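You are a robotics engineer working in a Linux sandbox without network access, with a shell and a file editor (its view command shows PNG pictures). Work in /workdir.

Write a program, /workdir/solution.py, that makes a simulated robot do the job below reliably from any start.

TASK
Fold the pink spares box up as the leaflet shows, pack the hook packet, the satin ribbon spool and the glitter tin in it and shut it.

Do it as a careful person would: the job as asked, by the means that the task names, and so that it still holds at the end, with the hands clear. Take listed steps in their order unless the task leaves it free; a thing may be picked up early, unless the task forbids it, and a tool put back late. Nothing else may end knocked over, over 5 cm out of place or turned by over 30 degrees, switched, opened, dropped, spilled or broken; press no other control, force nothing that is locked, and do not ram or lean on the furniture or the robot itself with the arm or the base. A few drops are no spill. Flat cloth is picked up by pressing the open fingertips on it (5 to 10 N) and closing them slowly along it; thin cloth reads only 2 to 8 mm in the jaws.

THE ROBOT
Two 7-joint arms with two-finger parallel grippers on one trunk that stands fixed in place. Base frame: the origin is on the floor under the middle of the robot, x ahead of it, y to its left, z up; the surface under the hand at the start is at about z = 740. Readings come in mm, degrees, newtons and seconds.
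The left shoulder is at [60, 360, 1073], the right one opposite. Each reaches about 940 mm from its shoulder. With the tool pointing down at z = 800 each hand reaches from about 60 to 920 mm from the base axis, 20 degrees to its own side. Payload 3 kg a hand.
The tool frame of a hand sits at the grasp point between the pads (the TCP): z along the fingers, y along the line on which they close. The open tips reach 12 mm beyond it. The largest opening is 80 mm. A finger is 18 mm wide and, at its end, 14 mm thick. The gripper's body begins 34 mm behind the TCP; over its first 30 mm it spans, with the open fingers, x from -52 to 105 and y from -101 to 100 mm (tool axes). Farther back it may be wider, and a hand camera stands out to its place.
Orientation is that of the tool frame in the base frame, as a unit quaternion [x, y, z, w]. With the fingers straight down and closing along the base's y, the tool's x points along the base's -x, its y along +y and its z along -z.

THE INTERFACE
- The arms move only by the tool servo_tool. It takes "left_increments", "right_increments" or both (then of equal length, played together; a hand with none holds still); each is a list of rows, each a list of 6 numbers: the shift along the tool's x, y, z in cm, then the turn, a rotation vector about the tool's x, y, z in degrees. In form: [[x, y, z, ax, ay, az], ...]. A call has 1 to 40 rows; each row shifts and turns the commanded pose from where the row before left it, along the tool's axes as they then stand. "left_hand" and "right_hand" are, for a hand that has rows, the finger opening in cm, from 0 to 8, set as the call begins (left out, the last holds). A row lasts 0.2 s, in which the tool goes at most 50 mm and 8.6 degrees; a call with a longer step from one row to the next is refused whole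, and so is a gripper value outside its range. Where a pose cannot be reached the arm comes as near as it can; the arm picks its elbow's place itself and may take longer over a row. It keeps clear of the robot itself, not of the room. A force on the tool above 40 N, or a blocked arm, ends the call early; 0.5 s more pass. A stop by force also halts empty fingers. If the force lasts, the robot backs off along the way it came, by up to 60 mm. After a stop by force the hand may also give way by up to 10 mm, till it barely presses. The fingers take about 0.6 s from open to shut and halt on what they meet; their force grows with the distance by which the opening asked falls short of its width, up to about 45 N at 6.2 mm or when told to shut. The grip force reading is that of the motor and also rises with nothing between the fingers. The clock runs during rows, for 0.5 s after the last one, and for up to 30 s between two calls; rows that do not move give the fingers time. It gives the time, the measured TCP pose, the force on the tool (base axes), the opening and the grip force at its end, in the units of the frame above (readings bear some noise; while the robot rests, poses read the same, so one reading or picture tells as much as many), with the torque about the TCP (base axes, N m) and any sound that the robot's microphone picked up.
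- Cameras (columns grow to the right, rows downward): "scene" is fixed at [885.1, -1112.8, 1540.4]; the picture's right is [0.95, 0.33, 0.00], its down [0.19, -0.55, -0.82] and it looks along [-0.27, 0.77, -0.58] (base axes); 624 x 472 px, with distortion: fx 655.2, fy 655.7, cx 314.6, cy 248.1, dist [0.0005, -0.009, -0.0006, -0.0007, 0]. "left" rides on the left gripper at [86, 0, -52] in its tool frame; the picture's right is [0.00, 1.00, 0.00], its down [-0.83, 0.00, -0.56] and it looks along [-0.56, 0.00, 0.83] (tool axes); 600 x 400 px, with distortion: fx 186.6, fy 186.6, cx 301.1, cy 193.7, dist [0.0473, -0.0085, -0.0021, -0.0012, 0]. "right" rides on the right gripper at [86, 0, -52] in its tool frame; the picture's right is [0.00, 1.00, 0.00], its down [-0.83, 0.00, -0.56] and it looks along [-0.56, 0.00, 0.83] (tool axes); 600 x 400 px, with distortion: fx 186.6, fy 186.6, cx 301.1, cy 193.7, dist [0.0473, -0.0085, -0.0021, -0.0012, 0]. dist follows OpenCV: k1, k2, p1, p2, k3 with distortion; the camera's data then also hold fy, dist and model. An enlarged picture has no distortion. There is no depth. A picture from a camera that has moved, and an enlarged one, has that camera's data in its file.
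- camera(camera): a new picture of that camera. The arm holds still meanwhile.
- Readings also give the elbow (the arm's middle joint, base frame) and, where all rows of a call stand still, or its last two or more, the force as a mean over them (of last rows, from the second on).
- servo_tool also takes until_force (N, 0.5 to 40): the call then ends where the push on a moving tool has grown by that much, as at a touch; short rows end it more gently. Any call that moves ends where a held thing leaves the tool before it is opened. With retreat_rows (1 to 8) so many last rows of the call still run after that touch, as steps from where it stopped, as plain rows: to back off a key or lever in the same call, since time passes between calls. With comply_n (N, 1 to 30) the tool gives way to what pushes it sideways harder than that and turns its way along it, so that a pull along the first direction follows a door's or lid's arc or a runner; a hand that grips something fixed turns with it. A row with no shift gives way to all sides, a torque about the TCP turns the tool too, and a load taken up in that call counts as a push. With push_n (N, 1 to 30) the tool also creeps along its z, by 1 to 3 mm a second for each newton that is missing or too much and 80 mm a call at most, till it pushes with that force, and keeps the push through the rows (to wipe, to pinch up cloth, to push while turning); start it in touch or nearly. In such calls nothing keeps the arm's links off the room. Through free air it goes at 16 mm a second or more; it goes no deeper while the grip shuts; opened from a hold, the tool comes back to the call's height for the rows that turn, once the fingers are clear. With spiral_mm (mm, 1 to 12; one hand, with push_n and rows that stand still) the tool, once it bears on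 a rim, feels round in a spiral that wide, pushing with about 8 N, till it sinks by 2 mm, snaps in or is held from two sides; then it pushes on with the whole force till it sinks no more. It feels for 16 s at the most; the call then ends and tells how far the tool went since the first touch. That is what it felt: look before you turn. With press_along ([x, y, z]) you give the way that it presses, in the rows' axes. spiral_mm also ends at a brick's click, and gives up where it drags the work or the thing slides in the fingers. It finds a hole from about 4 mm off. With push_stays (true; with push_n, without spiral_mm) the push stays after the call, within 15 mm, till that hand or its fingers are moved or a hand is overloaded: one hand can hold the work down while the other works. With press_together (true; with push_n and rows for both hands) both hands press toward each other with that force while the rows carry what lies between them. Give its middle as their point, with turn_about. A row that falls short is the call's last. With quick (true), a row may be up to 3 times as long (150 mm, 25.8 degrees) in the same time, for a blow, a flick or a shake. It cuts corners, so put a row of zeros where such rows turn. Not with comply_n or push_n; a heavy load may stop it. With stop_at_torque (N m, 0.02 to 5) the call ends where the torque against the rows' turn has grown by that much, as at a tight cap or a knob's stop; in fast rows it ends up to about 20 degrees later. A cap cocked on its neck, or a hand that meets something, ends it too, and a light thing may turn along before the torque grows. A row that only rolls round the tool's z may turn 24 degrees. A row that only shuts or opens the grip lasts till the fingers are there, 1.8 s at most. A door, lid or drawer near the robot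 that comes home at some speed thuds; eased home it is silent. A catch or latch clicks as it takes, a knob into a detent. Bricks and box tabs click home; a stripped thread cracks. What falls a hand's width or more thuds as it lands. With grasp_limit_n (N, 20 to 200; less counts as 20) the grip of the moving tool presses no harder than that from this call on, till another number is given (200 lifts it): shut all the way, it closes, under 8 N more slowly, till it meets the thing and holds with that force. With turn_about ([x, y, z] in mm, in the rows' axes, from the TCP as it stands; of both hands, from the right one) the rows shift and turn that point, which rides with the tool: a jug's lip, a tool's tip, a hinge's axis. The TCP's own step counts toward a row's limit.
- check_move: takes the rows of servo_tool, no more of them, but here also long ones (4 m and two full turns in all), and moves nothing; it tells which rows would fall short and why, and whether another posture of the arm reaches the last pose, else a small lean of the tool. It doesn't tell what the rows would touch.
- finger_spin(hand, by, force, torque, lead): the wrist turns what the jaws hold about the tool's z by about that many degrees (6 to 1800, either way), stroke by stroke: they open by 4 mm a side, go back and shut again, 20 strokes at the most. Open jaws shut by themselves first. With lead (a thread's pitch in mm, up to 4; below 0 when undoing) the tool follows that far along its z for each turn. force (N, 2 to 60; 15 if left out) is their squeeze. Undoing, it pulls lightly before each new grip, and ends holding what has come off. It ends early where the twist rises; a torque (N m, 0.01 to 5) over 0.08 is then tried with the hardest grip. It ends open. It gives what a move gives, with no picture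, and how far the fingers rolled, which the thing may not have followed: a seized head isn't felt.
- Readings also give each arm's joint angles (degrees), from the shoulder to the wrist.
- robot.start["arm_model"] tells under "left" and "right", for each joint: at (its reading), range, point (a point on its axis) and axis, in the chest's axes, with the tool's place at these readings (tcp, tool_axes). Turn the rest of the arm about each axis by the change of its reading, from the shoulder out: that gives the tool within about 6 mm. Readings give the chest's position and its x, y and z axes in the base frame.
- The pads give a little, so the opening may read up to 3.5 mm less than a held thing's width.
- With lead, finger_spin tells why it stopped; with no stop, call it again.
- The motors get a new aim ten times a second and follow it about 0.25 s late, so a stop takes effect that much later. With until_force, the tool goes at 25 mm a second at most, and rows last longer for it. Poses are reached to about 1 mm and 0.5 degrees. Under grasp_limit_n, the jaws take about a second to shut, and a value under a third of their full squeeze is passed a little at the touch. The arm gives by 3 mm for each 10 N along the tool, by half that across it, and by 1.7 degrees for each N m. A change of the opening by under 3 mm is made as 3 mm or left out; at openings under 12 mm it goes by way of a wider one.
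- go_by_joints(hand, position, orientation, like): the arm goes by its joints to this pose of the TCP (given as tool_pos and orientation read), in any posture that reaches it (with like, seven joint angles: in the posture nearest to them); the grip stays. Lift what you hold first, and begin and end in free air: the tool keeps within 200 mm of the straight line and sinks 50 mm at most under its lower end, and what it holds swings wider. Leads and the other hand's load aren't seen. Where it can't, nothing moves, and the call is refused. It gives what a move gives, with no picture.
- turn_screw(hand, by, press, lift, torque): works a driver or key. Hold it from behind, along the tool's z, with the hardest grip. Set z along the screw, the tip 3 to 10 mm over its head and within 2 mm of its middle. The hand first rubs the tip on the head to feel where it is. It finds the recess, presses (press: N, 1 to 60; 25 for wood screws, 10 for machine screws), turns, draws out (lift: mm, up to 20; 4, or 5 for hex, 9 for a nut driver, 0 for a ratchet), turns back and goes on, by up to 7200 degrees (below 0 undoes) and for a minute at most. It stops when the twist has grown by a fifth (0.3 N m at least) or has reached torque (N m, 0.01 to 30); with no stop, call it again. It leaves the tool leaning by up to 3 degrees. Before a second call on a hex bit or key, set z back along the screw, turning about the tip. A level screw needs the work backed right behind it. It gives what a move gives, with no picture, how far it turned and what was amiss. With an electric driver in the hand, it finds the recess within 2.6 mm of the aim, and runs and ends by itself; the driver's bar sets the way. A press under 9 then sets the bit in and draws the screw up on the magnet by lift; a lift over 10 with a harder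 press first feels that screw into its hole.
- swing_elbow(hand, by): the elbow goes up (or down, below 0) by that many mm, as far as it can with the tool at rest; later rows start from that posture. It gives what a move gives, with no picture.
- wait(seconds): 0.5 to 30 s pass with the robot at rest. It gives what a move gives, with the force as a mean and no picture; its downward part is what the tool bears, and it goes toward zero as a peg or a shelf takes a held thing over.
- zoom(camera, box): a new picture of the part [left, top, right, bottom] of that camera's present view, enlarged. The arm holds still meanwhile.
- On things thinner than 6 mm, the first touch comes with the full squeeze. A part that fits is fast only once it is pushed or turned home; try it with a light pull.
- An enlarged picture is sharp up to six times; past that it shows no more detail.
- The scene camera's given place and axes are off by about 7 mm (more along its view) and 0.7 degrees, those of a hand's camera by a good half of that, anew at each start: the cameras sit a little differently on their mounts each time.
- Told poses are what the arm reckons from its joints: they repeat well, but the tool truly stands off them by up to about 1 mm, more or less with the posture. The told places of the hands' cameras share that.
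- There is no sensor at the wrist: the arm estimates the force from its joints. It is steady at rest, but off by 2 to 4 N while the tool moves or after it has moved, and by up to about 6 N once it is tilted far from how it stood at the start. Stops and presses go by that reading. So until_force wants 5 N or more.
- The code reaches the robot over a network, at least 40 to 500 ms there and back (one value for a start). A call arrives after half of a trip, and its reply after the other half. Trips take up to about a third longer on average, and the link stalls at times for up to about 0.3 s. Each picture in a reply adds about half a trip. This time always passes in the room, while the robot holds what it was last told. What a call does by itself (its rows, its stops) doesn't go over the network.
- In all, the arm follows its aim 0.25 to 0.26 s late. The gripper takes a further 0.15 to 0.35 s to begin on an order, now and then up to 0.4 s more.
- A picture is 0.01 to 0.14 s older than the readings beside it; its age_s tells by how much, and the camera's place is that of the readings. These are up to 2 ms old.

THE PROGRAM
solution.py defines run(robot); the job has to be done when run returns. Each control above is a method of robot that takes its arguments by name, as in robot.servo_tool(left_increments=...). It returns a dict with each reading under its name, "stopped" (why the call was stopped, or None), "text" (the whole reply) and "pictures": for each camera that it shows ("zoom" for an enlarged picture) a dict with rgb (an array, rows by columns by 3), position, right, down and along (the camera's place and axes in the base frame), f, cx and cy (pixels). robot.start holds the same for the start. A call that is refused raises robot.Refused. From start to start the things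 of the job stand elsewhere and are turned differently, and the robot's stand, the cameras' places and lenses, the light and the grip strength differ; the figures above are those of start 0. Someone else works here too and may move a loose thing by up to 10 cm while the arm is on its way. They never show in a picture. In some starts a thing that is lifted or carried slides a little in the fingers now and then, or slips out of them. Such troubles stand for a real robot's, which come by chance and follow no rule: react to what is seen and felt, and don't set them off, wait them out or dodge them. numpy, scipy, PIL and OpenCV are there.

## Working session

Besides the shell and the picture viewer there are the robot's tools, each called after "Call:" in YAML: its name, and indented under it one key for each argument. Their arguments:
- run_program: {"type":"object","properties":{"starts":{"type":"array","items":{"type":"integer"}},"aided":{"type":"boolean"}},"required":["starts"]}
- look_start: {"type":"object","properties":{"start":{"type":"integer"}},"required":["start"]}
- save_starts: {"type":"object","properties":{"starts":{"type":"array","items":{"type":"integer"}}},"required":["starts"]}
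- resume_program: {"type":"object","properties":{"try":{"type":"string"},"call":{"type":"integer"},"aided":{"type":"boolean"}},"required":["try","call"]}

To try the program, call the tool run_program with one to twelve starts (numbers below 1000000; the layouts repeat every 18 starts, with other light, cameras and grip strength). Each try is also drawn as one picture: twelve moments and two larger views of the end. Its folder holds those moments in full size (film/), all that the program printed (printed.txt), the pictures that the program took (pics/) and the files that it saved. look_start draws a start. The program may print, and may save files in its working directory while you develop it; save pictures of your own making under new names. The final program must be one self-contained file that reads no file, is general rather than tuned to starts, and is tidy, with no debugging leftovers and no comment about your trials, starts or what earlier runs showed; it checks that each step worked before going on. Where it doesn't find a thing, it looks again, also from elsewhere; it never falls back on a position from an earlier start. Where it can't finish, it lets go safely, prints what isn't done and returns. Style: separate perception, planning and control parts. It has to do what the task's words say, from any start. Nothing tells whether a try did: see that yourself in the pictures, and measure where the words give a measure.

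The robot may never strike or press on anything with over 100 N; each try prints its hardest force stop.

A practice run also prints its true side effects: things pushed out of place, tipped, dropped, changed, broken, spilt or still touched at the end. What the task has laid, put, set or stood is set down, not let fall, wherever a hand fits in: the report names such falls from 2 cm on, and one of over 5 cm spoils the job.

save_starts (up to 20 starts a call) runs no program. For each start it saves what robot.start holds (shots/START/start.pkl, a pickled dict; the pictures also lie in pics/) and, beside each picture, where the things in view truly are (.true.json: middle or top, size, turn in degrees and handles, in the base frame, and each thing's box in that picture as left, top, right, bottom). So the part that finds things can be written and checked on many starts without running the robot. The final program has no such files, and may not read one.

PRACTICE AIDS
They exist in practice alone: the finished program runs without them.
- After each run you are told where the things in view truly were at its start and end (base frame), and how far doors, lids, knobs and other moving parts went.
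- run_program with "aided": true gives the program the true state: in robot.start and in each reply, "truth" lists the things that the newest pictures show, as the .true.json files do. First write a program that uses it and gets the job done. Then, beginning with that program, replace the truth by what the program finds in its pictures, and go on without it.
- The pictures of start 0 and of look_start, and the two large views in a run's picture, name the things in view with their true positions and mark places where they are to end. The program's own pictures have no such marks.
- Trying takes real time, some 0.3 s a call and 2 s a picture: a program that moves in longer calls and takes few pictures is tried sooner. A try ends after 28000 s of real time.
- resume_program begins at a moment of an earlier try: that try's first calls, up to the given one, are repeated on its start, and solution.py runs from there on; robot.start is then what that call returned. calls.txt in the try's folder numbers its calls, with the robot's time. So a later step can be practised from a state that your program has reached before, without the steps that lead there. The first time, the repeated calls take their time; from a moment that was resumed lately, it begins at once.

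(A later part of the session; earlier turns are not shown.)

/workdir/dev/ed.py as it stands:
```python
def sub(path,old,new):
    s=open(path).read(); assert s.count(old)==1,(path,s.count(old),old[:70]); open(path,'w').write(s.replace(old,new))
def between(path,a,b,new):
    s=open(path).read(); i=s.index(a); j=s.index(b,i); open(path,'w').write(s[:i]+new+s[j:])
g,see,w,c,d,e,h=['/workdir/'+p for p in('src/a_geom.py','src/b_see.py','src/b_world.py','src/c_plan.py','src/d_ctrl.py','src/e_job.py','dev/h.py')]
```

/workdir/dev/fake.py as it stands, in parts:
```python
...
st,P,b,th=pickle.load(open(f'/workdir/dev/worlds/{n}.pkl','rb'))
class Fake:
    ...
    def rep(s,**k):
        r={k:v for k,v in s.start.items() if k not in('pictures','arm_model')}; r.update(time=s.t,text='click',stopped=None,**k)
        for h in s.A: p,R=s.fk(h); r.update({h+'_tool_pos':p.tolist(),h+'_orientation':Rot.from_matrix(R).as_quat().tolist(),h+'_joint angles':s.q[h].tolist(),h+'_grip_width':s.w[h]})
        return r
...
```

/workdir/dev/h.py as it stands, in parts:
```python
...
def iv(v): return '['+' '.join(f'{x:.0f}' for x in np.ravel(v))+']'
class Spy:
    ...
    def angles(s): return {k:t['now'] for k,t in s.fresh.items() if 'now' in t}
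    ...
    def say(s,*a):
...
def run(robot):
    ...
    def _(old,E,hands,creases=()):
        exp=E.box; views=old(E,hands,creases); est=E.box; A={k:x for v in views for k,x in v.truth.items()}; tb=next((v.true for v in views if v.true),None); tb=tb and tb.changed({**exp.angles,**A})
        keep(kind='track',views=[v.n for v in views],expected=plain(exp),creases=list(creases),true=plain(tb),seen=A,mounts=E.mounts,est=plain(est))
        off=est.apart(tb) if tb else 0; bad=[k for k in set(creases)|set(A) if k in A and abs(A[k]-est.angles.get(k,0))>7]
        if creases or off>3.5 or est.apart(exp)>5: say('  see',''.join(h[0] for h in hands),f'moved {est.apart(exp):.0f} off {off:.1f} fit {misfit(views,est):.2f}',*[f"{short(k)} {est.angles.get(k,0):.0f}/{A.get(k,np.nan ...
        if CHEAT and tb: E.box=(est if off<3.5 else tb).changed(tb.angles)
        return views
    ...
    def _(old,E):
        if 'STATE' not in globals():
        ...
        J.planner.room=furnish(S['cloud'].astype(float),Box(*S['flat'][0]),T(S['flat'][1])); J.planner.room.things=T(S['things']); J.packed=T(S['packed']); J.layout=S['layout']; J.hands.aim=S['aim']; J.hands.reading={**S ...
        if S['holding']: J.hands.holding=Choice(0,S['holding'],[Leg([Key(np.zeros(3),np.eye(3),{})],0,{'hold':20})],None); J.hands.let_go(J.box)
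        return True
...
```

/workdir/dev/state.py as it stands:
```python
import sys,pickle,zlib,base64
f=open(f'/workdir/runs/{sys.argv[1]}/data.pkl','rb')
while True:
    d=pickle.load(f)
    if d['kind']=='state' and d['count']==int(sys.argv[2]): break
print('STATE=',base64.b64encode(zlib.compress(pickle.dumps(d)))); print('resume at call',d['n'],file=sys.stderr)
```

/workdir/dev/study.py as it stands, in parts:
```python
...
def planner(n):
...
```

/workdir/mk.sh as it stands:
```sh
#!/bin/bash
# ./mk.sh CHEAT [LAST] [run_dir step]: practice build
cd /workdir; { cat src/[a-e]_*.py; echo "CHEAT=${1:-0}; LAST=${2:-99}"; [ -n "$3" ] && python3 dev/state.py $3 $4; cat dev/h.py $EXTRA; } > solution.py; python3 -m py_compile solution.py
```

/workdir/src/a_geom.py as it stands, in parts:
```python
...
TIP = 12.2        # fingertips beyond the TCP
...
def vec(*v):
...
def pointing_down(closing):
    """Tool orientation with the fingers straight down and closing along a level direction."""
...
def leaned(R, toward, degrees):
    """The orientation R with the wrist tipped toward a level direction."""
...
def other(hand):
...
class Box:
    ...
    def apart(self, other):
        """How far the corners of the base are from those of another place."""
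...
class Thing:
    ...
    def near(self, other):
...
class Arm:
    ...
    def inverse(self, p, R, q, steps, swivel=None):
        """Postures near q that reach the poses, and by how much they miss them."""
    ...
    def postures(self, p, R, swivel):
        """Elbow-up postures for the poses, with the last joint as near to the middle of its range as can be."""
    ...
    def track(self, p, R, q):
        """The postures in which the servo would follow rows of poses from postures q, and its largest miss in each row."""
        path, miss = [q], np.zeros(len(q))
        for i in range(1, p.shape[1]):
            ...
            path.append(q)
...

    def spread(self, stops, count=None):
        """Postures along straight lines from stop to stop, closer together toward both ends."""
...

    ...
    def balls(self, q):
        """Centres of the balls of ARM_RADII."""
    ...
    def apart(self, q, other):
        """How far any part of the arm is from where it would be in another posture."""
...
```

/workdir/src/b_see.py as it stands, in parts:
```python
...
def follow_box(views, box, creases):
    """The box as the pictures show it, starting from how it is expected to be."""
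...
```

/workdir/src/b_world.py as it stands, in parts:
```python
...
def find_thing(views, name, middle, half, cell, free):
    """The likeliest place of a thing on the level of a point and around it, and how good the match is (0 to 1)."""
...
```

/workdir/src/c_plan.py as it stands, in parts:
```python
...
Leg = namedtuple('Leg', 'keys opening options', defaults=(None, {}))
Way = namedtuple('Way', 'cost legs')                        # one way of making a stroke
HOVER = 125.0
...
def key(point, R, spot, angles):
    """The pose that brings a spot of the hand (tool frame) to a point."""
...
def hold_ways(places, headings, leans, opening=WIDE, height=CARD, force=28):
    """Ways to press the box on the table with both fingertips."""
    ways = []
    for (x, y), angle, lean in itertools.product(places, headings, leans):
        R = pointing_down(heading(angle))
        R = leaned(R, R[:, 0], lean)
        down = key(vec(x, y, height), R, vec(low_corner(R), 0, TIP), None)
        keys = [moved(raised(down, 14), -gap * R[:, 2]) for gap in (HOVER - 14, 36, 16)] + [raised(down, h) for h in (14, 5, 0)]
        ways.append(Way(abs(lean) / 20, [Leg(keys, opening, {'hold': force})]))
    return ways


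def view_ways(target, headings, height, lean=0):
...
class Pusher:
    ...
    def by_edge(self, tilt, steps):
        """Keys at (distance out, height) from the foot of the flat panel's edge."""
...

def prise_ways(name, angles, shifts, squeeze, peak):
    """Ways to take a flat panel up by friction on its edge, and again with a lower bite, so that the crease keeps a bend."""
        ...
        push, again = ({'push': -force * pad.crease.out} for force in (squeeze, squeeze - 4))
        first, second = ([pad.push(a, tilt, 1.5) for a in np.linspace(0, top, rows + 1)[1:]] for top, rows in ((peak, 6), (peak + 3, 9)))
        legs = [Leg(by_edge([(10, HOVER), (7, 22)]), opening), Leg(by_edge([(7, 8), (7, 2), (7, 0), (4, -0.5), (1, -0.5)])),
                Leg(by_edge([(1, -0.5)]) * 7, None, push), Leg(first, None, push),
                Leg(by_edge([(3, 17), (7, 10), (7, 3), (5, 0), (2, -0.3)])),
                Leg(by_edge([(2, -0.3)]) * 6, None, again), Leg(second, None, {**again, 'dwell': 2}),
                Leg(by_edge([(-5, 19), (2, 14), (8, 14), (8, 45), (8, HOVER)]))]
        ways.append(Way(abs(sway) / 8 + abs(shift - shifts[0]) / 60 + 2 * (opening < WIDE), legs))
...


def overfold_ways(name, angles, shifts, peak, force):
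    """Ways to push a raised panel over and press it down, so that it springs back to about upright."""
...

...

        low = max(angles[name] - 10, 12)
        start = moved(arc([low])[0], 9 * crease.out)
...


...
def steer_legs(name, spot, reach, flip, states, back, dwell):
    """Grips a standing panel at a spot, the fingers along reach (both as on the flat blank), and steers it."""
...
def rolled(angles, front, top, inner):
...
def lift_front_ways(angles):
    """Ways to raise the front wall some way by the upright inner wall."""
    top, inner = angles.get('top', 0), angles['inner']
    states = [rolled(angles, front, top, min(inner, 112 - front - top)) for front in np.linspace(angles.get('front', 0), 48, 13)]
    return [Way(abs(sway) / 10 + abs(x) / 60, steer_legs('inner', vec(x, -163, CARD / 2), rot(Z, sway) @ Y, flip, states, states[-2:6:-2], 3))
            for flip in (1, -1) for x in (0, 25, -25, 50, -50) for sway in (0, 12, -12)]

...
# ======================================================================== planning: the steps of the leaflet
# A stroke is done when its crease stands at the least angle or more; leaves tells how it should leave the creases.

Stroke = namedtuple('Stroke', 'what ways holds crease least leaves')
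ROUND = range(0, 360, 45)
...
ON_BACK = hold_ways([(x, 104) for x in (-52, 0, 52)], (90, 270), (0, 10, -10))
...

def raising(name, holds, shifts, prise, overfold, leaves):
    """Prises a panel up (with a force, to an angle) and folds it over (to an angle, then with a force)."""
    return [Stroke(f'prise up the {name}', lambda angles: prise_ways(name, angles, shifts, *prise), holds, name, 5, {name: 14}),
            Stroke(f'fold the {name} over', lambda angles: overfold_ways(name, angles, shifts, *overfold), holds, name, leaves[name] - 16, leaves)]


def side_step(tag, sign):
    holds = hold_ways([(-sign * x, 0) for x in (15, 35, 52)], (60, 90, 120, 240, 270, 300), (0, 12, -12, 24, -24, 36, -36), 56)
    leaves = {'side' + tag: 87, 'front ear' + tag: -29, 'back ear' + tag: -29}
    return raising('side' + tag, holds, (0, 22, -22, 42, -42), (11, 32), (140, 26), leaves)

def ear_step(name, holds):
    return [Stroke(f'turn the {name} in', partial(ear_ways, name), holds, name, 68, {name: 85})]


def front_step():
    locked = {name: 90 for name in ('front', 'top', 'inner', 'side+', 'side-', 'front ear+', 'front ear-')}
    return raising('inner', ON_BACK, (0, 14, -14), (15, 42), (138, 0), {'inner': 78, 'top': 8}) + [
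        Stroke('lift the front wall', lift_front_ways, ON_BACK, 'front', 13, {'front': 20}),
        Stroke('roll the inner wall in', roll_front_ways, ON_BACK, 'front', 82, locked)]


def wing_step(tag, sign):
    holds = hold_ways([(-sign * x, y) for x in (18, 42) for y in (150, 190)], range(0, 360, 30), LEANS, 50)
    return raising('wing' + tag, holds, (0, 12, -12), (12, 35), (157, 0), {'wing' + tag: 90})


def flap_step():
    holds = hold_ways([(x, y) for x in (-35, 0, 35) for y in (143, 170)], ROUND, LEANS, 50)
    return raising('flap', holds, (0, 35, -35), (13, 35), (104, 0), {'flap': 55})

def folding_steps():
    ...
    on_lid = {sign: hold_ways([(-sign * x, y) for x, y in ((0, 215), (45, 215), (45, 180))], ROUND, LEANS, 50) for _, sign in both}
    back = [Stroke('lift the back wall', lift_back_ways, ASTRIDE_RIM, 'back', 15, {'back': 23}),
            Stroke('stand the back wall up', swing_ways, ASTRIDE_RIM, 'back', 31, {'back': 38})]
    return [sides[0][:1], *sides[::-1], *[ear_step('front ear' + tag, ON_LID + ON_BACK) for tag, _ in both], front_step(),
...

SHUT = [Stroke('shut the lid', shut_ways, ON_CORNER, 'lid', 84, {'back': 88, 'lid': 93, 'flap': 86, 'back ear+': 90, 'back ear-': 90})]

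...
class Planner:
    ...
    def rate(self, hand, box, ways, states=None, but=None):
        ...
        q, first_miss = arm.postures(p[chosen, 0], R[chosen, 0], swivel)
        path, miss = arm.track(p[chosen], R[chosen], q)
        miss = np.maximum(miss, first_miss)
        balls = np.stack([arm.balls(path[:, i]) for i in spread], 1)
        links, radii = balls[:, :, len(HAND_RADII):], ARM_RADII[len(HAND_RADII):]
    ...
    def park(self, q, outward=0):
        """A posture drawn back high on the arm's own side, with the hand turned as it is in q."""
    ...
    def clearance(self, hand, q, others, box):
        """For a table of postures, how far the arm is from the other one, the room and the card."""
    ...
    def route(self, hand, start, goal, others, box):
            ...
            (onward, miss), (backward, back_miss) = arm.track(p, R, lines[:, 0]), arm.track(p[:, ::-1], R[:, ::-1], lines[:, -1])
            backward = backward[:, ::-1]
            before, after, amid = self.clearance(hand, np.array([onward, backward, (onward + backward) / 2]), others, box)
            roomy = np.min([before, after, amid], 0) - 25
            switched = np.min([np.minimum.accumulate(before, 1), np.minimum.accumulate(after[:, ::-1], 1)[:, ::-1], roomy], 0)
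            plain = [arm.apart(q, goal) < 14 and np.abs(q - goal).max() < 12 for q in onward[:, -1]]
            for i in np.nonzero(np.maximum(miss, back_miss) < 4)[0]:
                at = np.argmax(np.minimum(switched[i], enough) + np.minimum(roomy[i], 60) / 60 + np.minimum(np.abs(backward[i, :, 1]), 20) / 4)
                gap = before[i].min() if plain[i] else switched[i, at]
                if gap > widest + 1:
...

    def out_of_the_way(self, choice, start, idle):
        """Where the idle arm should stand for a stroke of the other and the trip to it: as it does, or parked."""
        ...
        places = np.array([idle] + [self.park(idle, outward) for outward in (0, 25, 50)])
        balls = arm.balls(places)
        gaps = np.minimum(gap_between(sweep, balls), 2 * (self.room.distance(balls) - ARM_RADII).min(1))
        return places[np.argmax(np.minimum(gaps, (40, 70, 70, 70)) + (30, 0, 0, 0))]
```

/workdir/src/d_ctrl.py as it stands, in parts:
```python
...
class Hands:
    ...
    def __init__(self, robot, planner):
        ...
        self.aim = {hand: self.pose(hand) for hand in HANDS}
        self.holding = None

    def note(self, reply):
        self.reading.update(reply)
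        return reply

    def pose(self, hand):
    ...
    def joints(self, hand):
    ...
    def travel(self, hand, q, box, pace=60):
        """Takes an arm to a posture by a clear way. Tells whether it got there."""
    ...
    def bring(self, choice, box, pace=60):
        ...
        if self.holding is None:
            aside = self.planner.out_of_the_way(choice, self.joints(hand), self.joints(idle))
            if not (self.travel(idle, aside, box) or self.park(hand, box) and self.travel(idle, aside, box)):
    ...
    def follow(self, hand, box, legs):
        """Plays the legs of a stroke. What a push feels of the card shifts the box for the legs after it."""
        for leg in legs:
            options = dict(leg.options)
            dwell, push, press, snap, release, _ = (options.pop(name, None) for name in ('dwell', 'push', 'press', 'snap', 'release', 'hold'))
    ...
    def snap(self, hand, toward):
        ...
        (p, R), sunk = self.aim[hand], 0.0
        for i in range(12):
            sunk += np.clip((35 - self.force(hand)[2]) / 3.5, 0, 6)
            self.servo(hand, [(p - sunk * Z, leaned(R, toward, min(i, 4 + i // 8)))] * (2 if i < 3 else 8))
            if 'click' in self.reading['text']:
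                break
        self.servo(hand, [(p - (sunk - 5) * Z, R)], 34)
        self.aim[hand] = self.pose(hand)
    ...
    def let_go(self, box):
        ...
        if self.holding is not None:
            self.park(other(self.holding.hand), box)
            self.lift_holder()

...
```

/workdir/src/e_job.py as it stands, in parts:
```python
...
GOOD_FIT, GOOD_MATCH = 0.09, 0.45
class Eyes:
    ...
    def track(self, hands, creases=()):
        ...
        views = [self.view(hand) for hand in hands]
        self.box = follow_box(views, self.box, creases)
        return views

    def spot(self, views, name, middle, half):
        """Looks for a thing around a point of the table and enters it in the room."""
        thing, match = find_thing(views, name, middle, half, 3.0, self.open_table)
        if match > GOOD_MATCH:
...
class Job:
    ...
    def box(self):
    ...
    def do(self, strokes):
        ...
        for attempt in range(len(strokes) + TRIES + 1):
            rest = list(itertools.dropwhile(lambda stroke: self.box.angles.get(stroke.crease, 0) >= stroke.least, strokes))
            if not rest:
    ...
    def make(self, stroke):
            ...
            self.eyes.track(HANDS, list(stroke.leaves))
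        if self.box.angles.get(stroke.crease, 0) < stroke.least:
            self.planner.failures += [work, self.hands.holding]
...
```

```bash
cd /workdir
cd dev && python3 - <<'EOF'
from ed import *
# per-sample misses
between(g,'        """The postures in which the servo would follow rows of poses from postures q','    def spread(','''        """The postures in which the servo would follow rows of poses from postures q, and by how much it would miss each."""
        path, misses = [q], [np.zeros(len(q))]
        for i in range(1, p.shape[1]):
            shift, turn = np.abs(p[:, i] - p[:, i - 1]).max(), np.abs(R[:, i] - R[:, i - 1]).max()
            q, miss = self.inverse(p[:, i], R[:, i], q, 5 if shift > 25 or turn > 0.1 else 3) if shift + turn > 1e-6 else (q, misses[-1])
            path.append(q)
            misses.append(miss)
        return np.stack(path, 1), np.stack(misses, 1)

''')
sub(c,'''        path, miss = arm.track(p[chosen], R[chosen], q)
        miss = np.maximum(miss, first_miss)
''','''        path, misses = arm.track(p[chosen], R[chosen], q)
        miss = np.maximum(misses.max(1), first_miss)
''')
between(c,'            backward = backward[:, ::-1]\n','                at = np.argmax','''            backward = backward[:, ::-1]
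            before, after, amid = self.clearance(hand, np.array([onward, backward, (onward + backward) / 2]), others, box)
            before, after = np.where(miss < 4, before, -np.inf), np.where(back_miss[:, ::-1] < 4, after, -np.inf)
            roomy = np.min([before, after, amid], 0) - 25
            switched = np.min([np.minimum.accumulate(before, 1), np.minimum.accumulate(after[:, ::-1], 1)[:, ::-1], roomy], 0)
            plain = [arm.apart(q, goal) < 14 and np.abs(q - goal).max() < 12 for q in onward[:, -1]]
            for i in range(len(group)):
''')
between(c,'    def out_of_the_way(self','        balls = arm.balls(places)','''    def out_of_the_way(self, choice, start, idle, may_stay):
        """Where the idle arm should stand for a stroke of the other and the trip to it: parked, or as it does."""
        arm = self.arms[other(choice.hand)]
        sweep = self.arms[choice.hand].balls(np.concatenate([np.linspace(start, choice.postures[0], 12), choice.postures[::3]]))
        places = np.array([idle] + [self.park(idle, outward) for outward in (0, 20, 40, 60)])
''')
sub(c,"np.minimum(gaps, (40, 70, 70, 70)) + (30, 0, 0, 0))]","np.append(min(gaps[0], 40) + 30 if may_stay else -np.inf, np.minimum(gaps[1:], 70)))]")
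sub(d,"self.planner.out_of_the_way(choice, self.joints(hand), self.joints(idle))","self.planner.out_of_the_way(choice, self.joints(hand), self.joints(idle), True)")
sub(d,'''            self.park(other(self.holding.hand), box)
''','''            holder, worker = self.holding.hand, other(self.holding.hand)
            self.travel(worker, self.planner.out_of_the_way(self.holding, self.joints(holder), self.joints(worker), False), box)
''')
sub(h,"{'hold':20})],None)","{'hold':20})],J.hands.joints(S['holding'])[None])")
# strokes
sub(c,"def prise_ways(name, angles, shifts, squeeze, peak):","def prise_ways(name, angles, shifts, squeeze, peaks):")
sub(c,"for top, rows in ((peak, 6), (peak + 3, 9)))","for top, rows in zip(peaks, (6, 9)))")
sub(c,"[(3, 17), (7, 10), (7, 3), (5, 0), (2, -0.3)]","[(3, 19), (11, 12), (11, 3), (9, 0), (5, -0.3), (3, -0.3)]")
sub(c,"Leg(by_edge([(2, -0.3)]) * 6","Leg(by_edge([(3, -0.3)]) * 6")
sub(c,"[(-5, 19), (2, 14), (8, 14), (8, 45), (8, HOVER)]","[(-5, 21), (3, 16), (10, 16), (10, 45), (10, HOVER)]")
sub(c,"# A stroke is done when its crease stands at the least angle or more; leaves tells how it should leave the creases.\n\nStroke = namedtuple('Stroke', 'what ways holds crease least leaves')",
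'''
class Stroke(namedtuple('Stroke', 'what ways holds creases least leaves')):
    """What a hand does while the other holds the box, and the angles at which it should leave the creases."""

    def done(self, box):
        return sum(box.angles.get(name, 0) for name in self.creases) >= self.least

''')
between(c,'def raising(','def side_step','''def raising(name, holds, shifts, prise, overfold, leaves):
    """Prises a panel up (with a force, to two angles) and folds it over (to an angle, then with a force)."""
    return [Stroke(f'prise up the {name}', lambda angles: prise_ways(name, angles, shifts, *prise), holds, [name], 5, {name: 16}),
            Stroke(f'fold the {name} over', lambda angles: overfold_ways(name, angles, shifts, *overfold), holds, [name], leaves[name] - 16, leaves)]


''')
sub(c,"(11, 32), (140, 26)","(11, (32, 35)), (140, 26)")
sub(c,"(12, 35), (157, 0)","(12, (35, 38)), (157, 0)")
sub(c,"(13, 35), (104, 0)","(13, (35, 38)), (104, 0)")
sub(c,"holds, name, 68,","holds, [name], 68,")
between(c,'def front_step():','def wing_step','''def front_step():
    """The inner wall hangs on two creases close together; either of them may take the first bend."""
    locked = {name: 90 for name in ('front', 'top', 'inner', 'side+', 'side-', 'front ear+', 'front ear-')}
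    double, shifts = ['top', 'inner'], (0, 12, -12)
    return [Stroke('prise up the inner wall', lambda angles: prise_ways('inner', angles, shifts, 15, (42, 56)), ON_BACK, double, 17, {'top': 24, 'inner': 6}),
            Stroke('fold the inner wall over', lambda angles: overfold_ways('inner', {**angles, 'top': 0}, shifts, 146, 0), ON_BACK, double, 60, {'top': 60, 'inner': 20}),
            Stroke('lift the front wall', lift_front_ways, ON_BACK, ['front'], 13, {'front': 20}),
            Stroke('roll the inner wall in', roll_front_ways, ON_BACK, ['front'], 82, locked)]


''')
sub(c,"ASTRIDE_RIM, 'back', 15","ASTRIDE_RIM, ['back'], 15"); sub(c,"ASTRIDE_RIM, 'back', 31","ASTRIDE_RIM, ['back'], 31"); sub(c,"ON_CORNER, 'lid', 84","ON_CORNER, ['lid'], 84")
sub(c,"low = max(angles[name] - 10, 12)","low = max(angles.get(name, 0) - 14, 12)")
between(c,"    top, inner = angles.get('top', 0), angles['inner']","    return [Way(abs(sway) / 10 + abs(x) / 60, steer_legs('inner'",'''    bend = vec(angles['top'], angles['inner'])
    states = [rolled(angles, front, *bend * min((112 - front) / bend.sum(), 1)) for front in np.linspace(angles.get('front', 0), 48, 13)]
''')
sub(c,'''    ways = []
    for flip, x, sway in itertools.product((1, -1), (0, 25, -25, 48, -48), (0, 12, -12)):
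        def at(y, z, tilt, opening, roll, front=88):
            R = leaned(leaned(pointing_down(-flip * Y), X, sway * min(tilt / 20, 1)), -Y, tilt)
            return key(vec(x, y, z), R, vec(0, flip * opening / 2, TIP), rolled(angles, front, 0, roll))

        def behind(front, gap=0.0):
            slope, steep = np.radians(front), np.radians(max(front, 62))
            y, z = vec(-68, 1.5) + 58 * vec(-np.cos(slope), np.sin(slope)) + 9.5 * vec(np.cos(steep), -np.sin(steep))
''','''    knuckle = 51 + 7 * np.cos(np.radians(angles['top']))
    closing, sinking, pinching = ([(y, z - (58 - knuckle) * (z - 16) / 34, *rest) for y, z, *rest in steps] for steps in (closing, sinking, pinching))
    ways = []
    for flip, x, sway in itertools.product((1, -1), (0, 25, -25, 48, -48), (0, 12, -12)):
        def at(y, z, tilt, opening, roll, front=88):
            R = leaned(leaned(pointing_down(-flip * Y), X, sway * min(tilt / 20, 1)), -Y, tilt)
            return key(vec(x, y, z), R, vec(0, flip * opening / 2, TIP), rolled(angles, front, 0, roll))

        def behind(front, gap=0.0):
            slope, steep = np.radians(front), np.radians(max(front, 62))
            y, z = vec(-68, 1.5) + knuckle * vec(-np.cos(slope), np.sin(slope)) + 10.5 * vec(np.cos(steep), -np.sin(steep))
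''')
sub(e,"lambda stroke: self.box.angles.get(stroke.crease, 0) >= stroke.least, strokes","lambda stroke: stroke.done(self.box), strokes")
sub(e,"if self.box.angles.get(stroke.crease, 0) < stroke.least:","if not stroke.done(self.box):")
sub(d,"        self.holding = None\n\n    def note(self, reply):\n","        self.holding = None\n        self.clicks = 0         # heard since the present stroke began\n\n    def note(self, reply):\n        self.clicks += str(reply.get('heard')).count('click')\n")
sub(d,'''shifts the box for the legs after it."""
''','''shifts the box for the legs after it."""
        self.clicks = 0
''')
sub(d,'''        for i in range(12):
            sunk +=''','''        for i in range(12):
            if self.clicks >= 2:
                break
            sunk +=''')
sub(d,'''            if 'click' in self.reading['text']:
                break
''','')
sub(e,'''        self.box = follow_box(views, self.box, creases)
''','''        self.box = follow_box(views, self.box, creases)
        for name, thing in self.planner.room.things.items():
            seen, match = find_thing(views, name, thing.foot, 110, 3.0, self.open_table)
            if match > GOOD_MATCH + 0.1 and not seen.near(thing):
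                self.planner.room.things[name] = seen
''')
sub(h,"        exp=E.box; views=old(E,hands,creases);","        exp=E.box; th=dict(E.planner.room.things); views=old(E,hands,creases); [say('  thing moved',k[:4],iv(t.foot[:2]),iv(spy.T[k]['centre'])) for k,t in E.planner.room.things.items() if t is not th[k] and k in spy.T];")
sub('/workdir/dev/fake.py',"text='click'","heard='click'")
EOF
cd .. ; export OMP_NUM_THREADS=1 OPENBLAS_NUM_THREADS=1; ./mk.sh 1; (timeout 240 python3 dev/fake.py 3 >/tmp/f3.txt 2>&1 & timeout 240 python3 dev/fake.py 5 > /tmp/f5.txt 2>&1; wait); for n in 3 5; do tail -3 /tmp/f$n.txt | cut -c1-200; grep -E "NO WAY|DONE|UNFIN|CRASH|Error|MOVE|FAILED" /tmp/fk$n/log.txt | cut -c1-160 | head; tail -2 /tmp/fk$n/log.txt; done
```

```text
#286 500s MOVE [0 0] 18 12s
#320 556s MOVE [-50 -87] 40 177s
#366 637s   NO WAY left [16 20] [7 -30 1 146 0 64 -58] [71 58 -0 56 -2 65 91] [27 29 -22 135 34 55 2]
#429 766s MOVE [-15 -26] 0 10s
#527 931s ! r heard:click
#528 931s   in box glit [47 -2] 
#558 1023s ! r heard:click
#558 1023s end real 131

#328 599s MOVE [-30 -52] -18 71s
#385 710s   NO WAY right [33 317] [103 44 -39 96 8 52 97] [8 -30 0 146 0 64 90] [40 31 -21 131 5 53 -16]
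#422 791s MOVE [-30 0] 0 9s
#526 966s MOVE [0 0] 18 6s
#554 1013s DONE 
#558 1023s ! r heard:click
#558 1023s end real 131
```

```bash
cd /workdir && ls && wc -l src/*.py && cat mk.sh
```

```text
__pycache__
dev
mk.sh
pics
runs
shots
solution.py
src
start0
  371 src/a_geom.py
  230 src/b_see.py
  117 src/b_world.py
  671 src/c_plan.py
  202 src/d_ctrl.py
  287 src/e_job.py
 1878 total
#!/bin/bash
# ./mk.sh CHEAT [LAST] [run_dir step]: practice build
cd /workdir; { cat src/[a-e]_*.py; echo "CHEAT=${1:-0}; LAST=${2:-99}"; [ -n "$3" ] && python3 dev/state.py $3 $4; cat dev/h.py $EXTRA; } > solution.py; python3 -m py_compile solution.py
```

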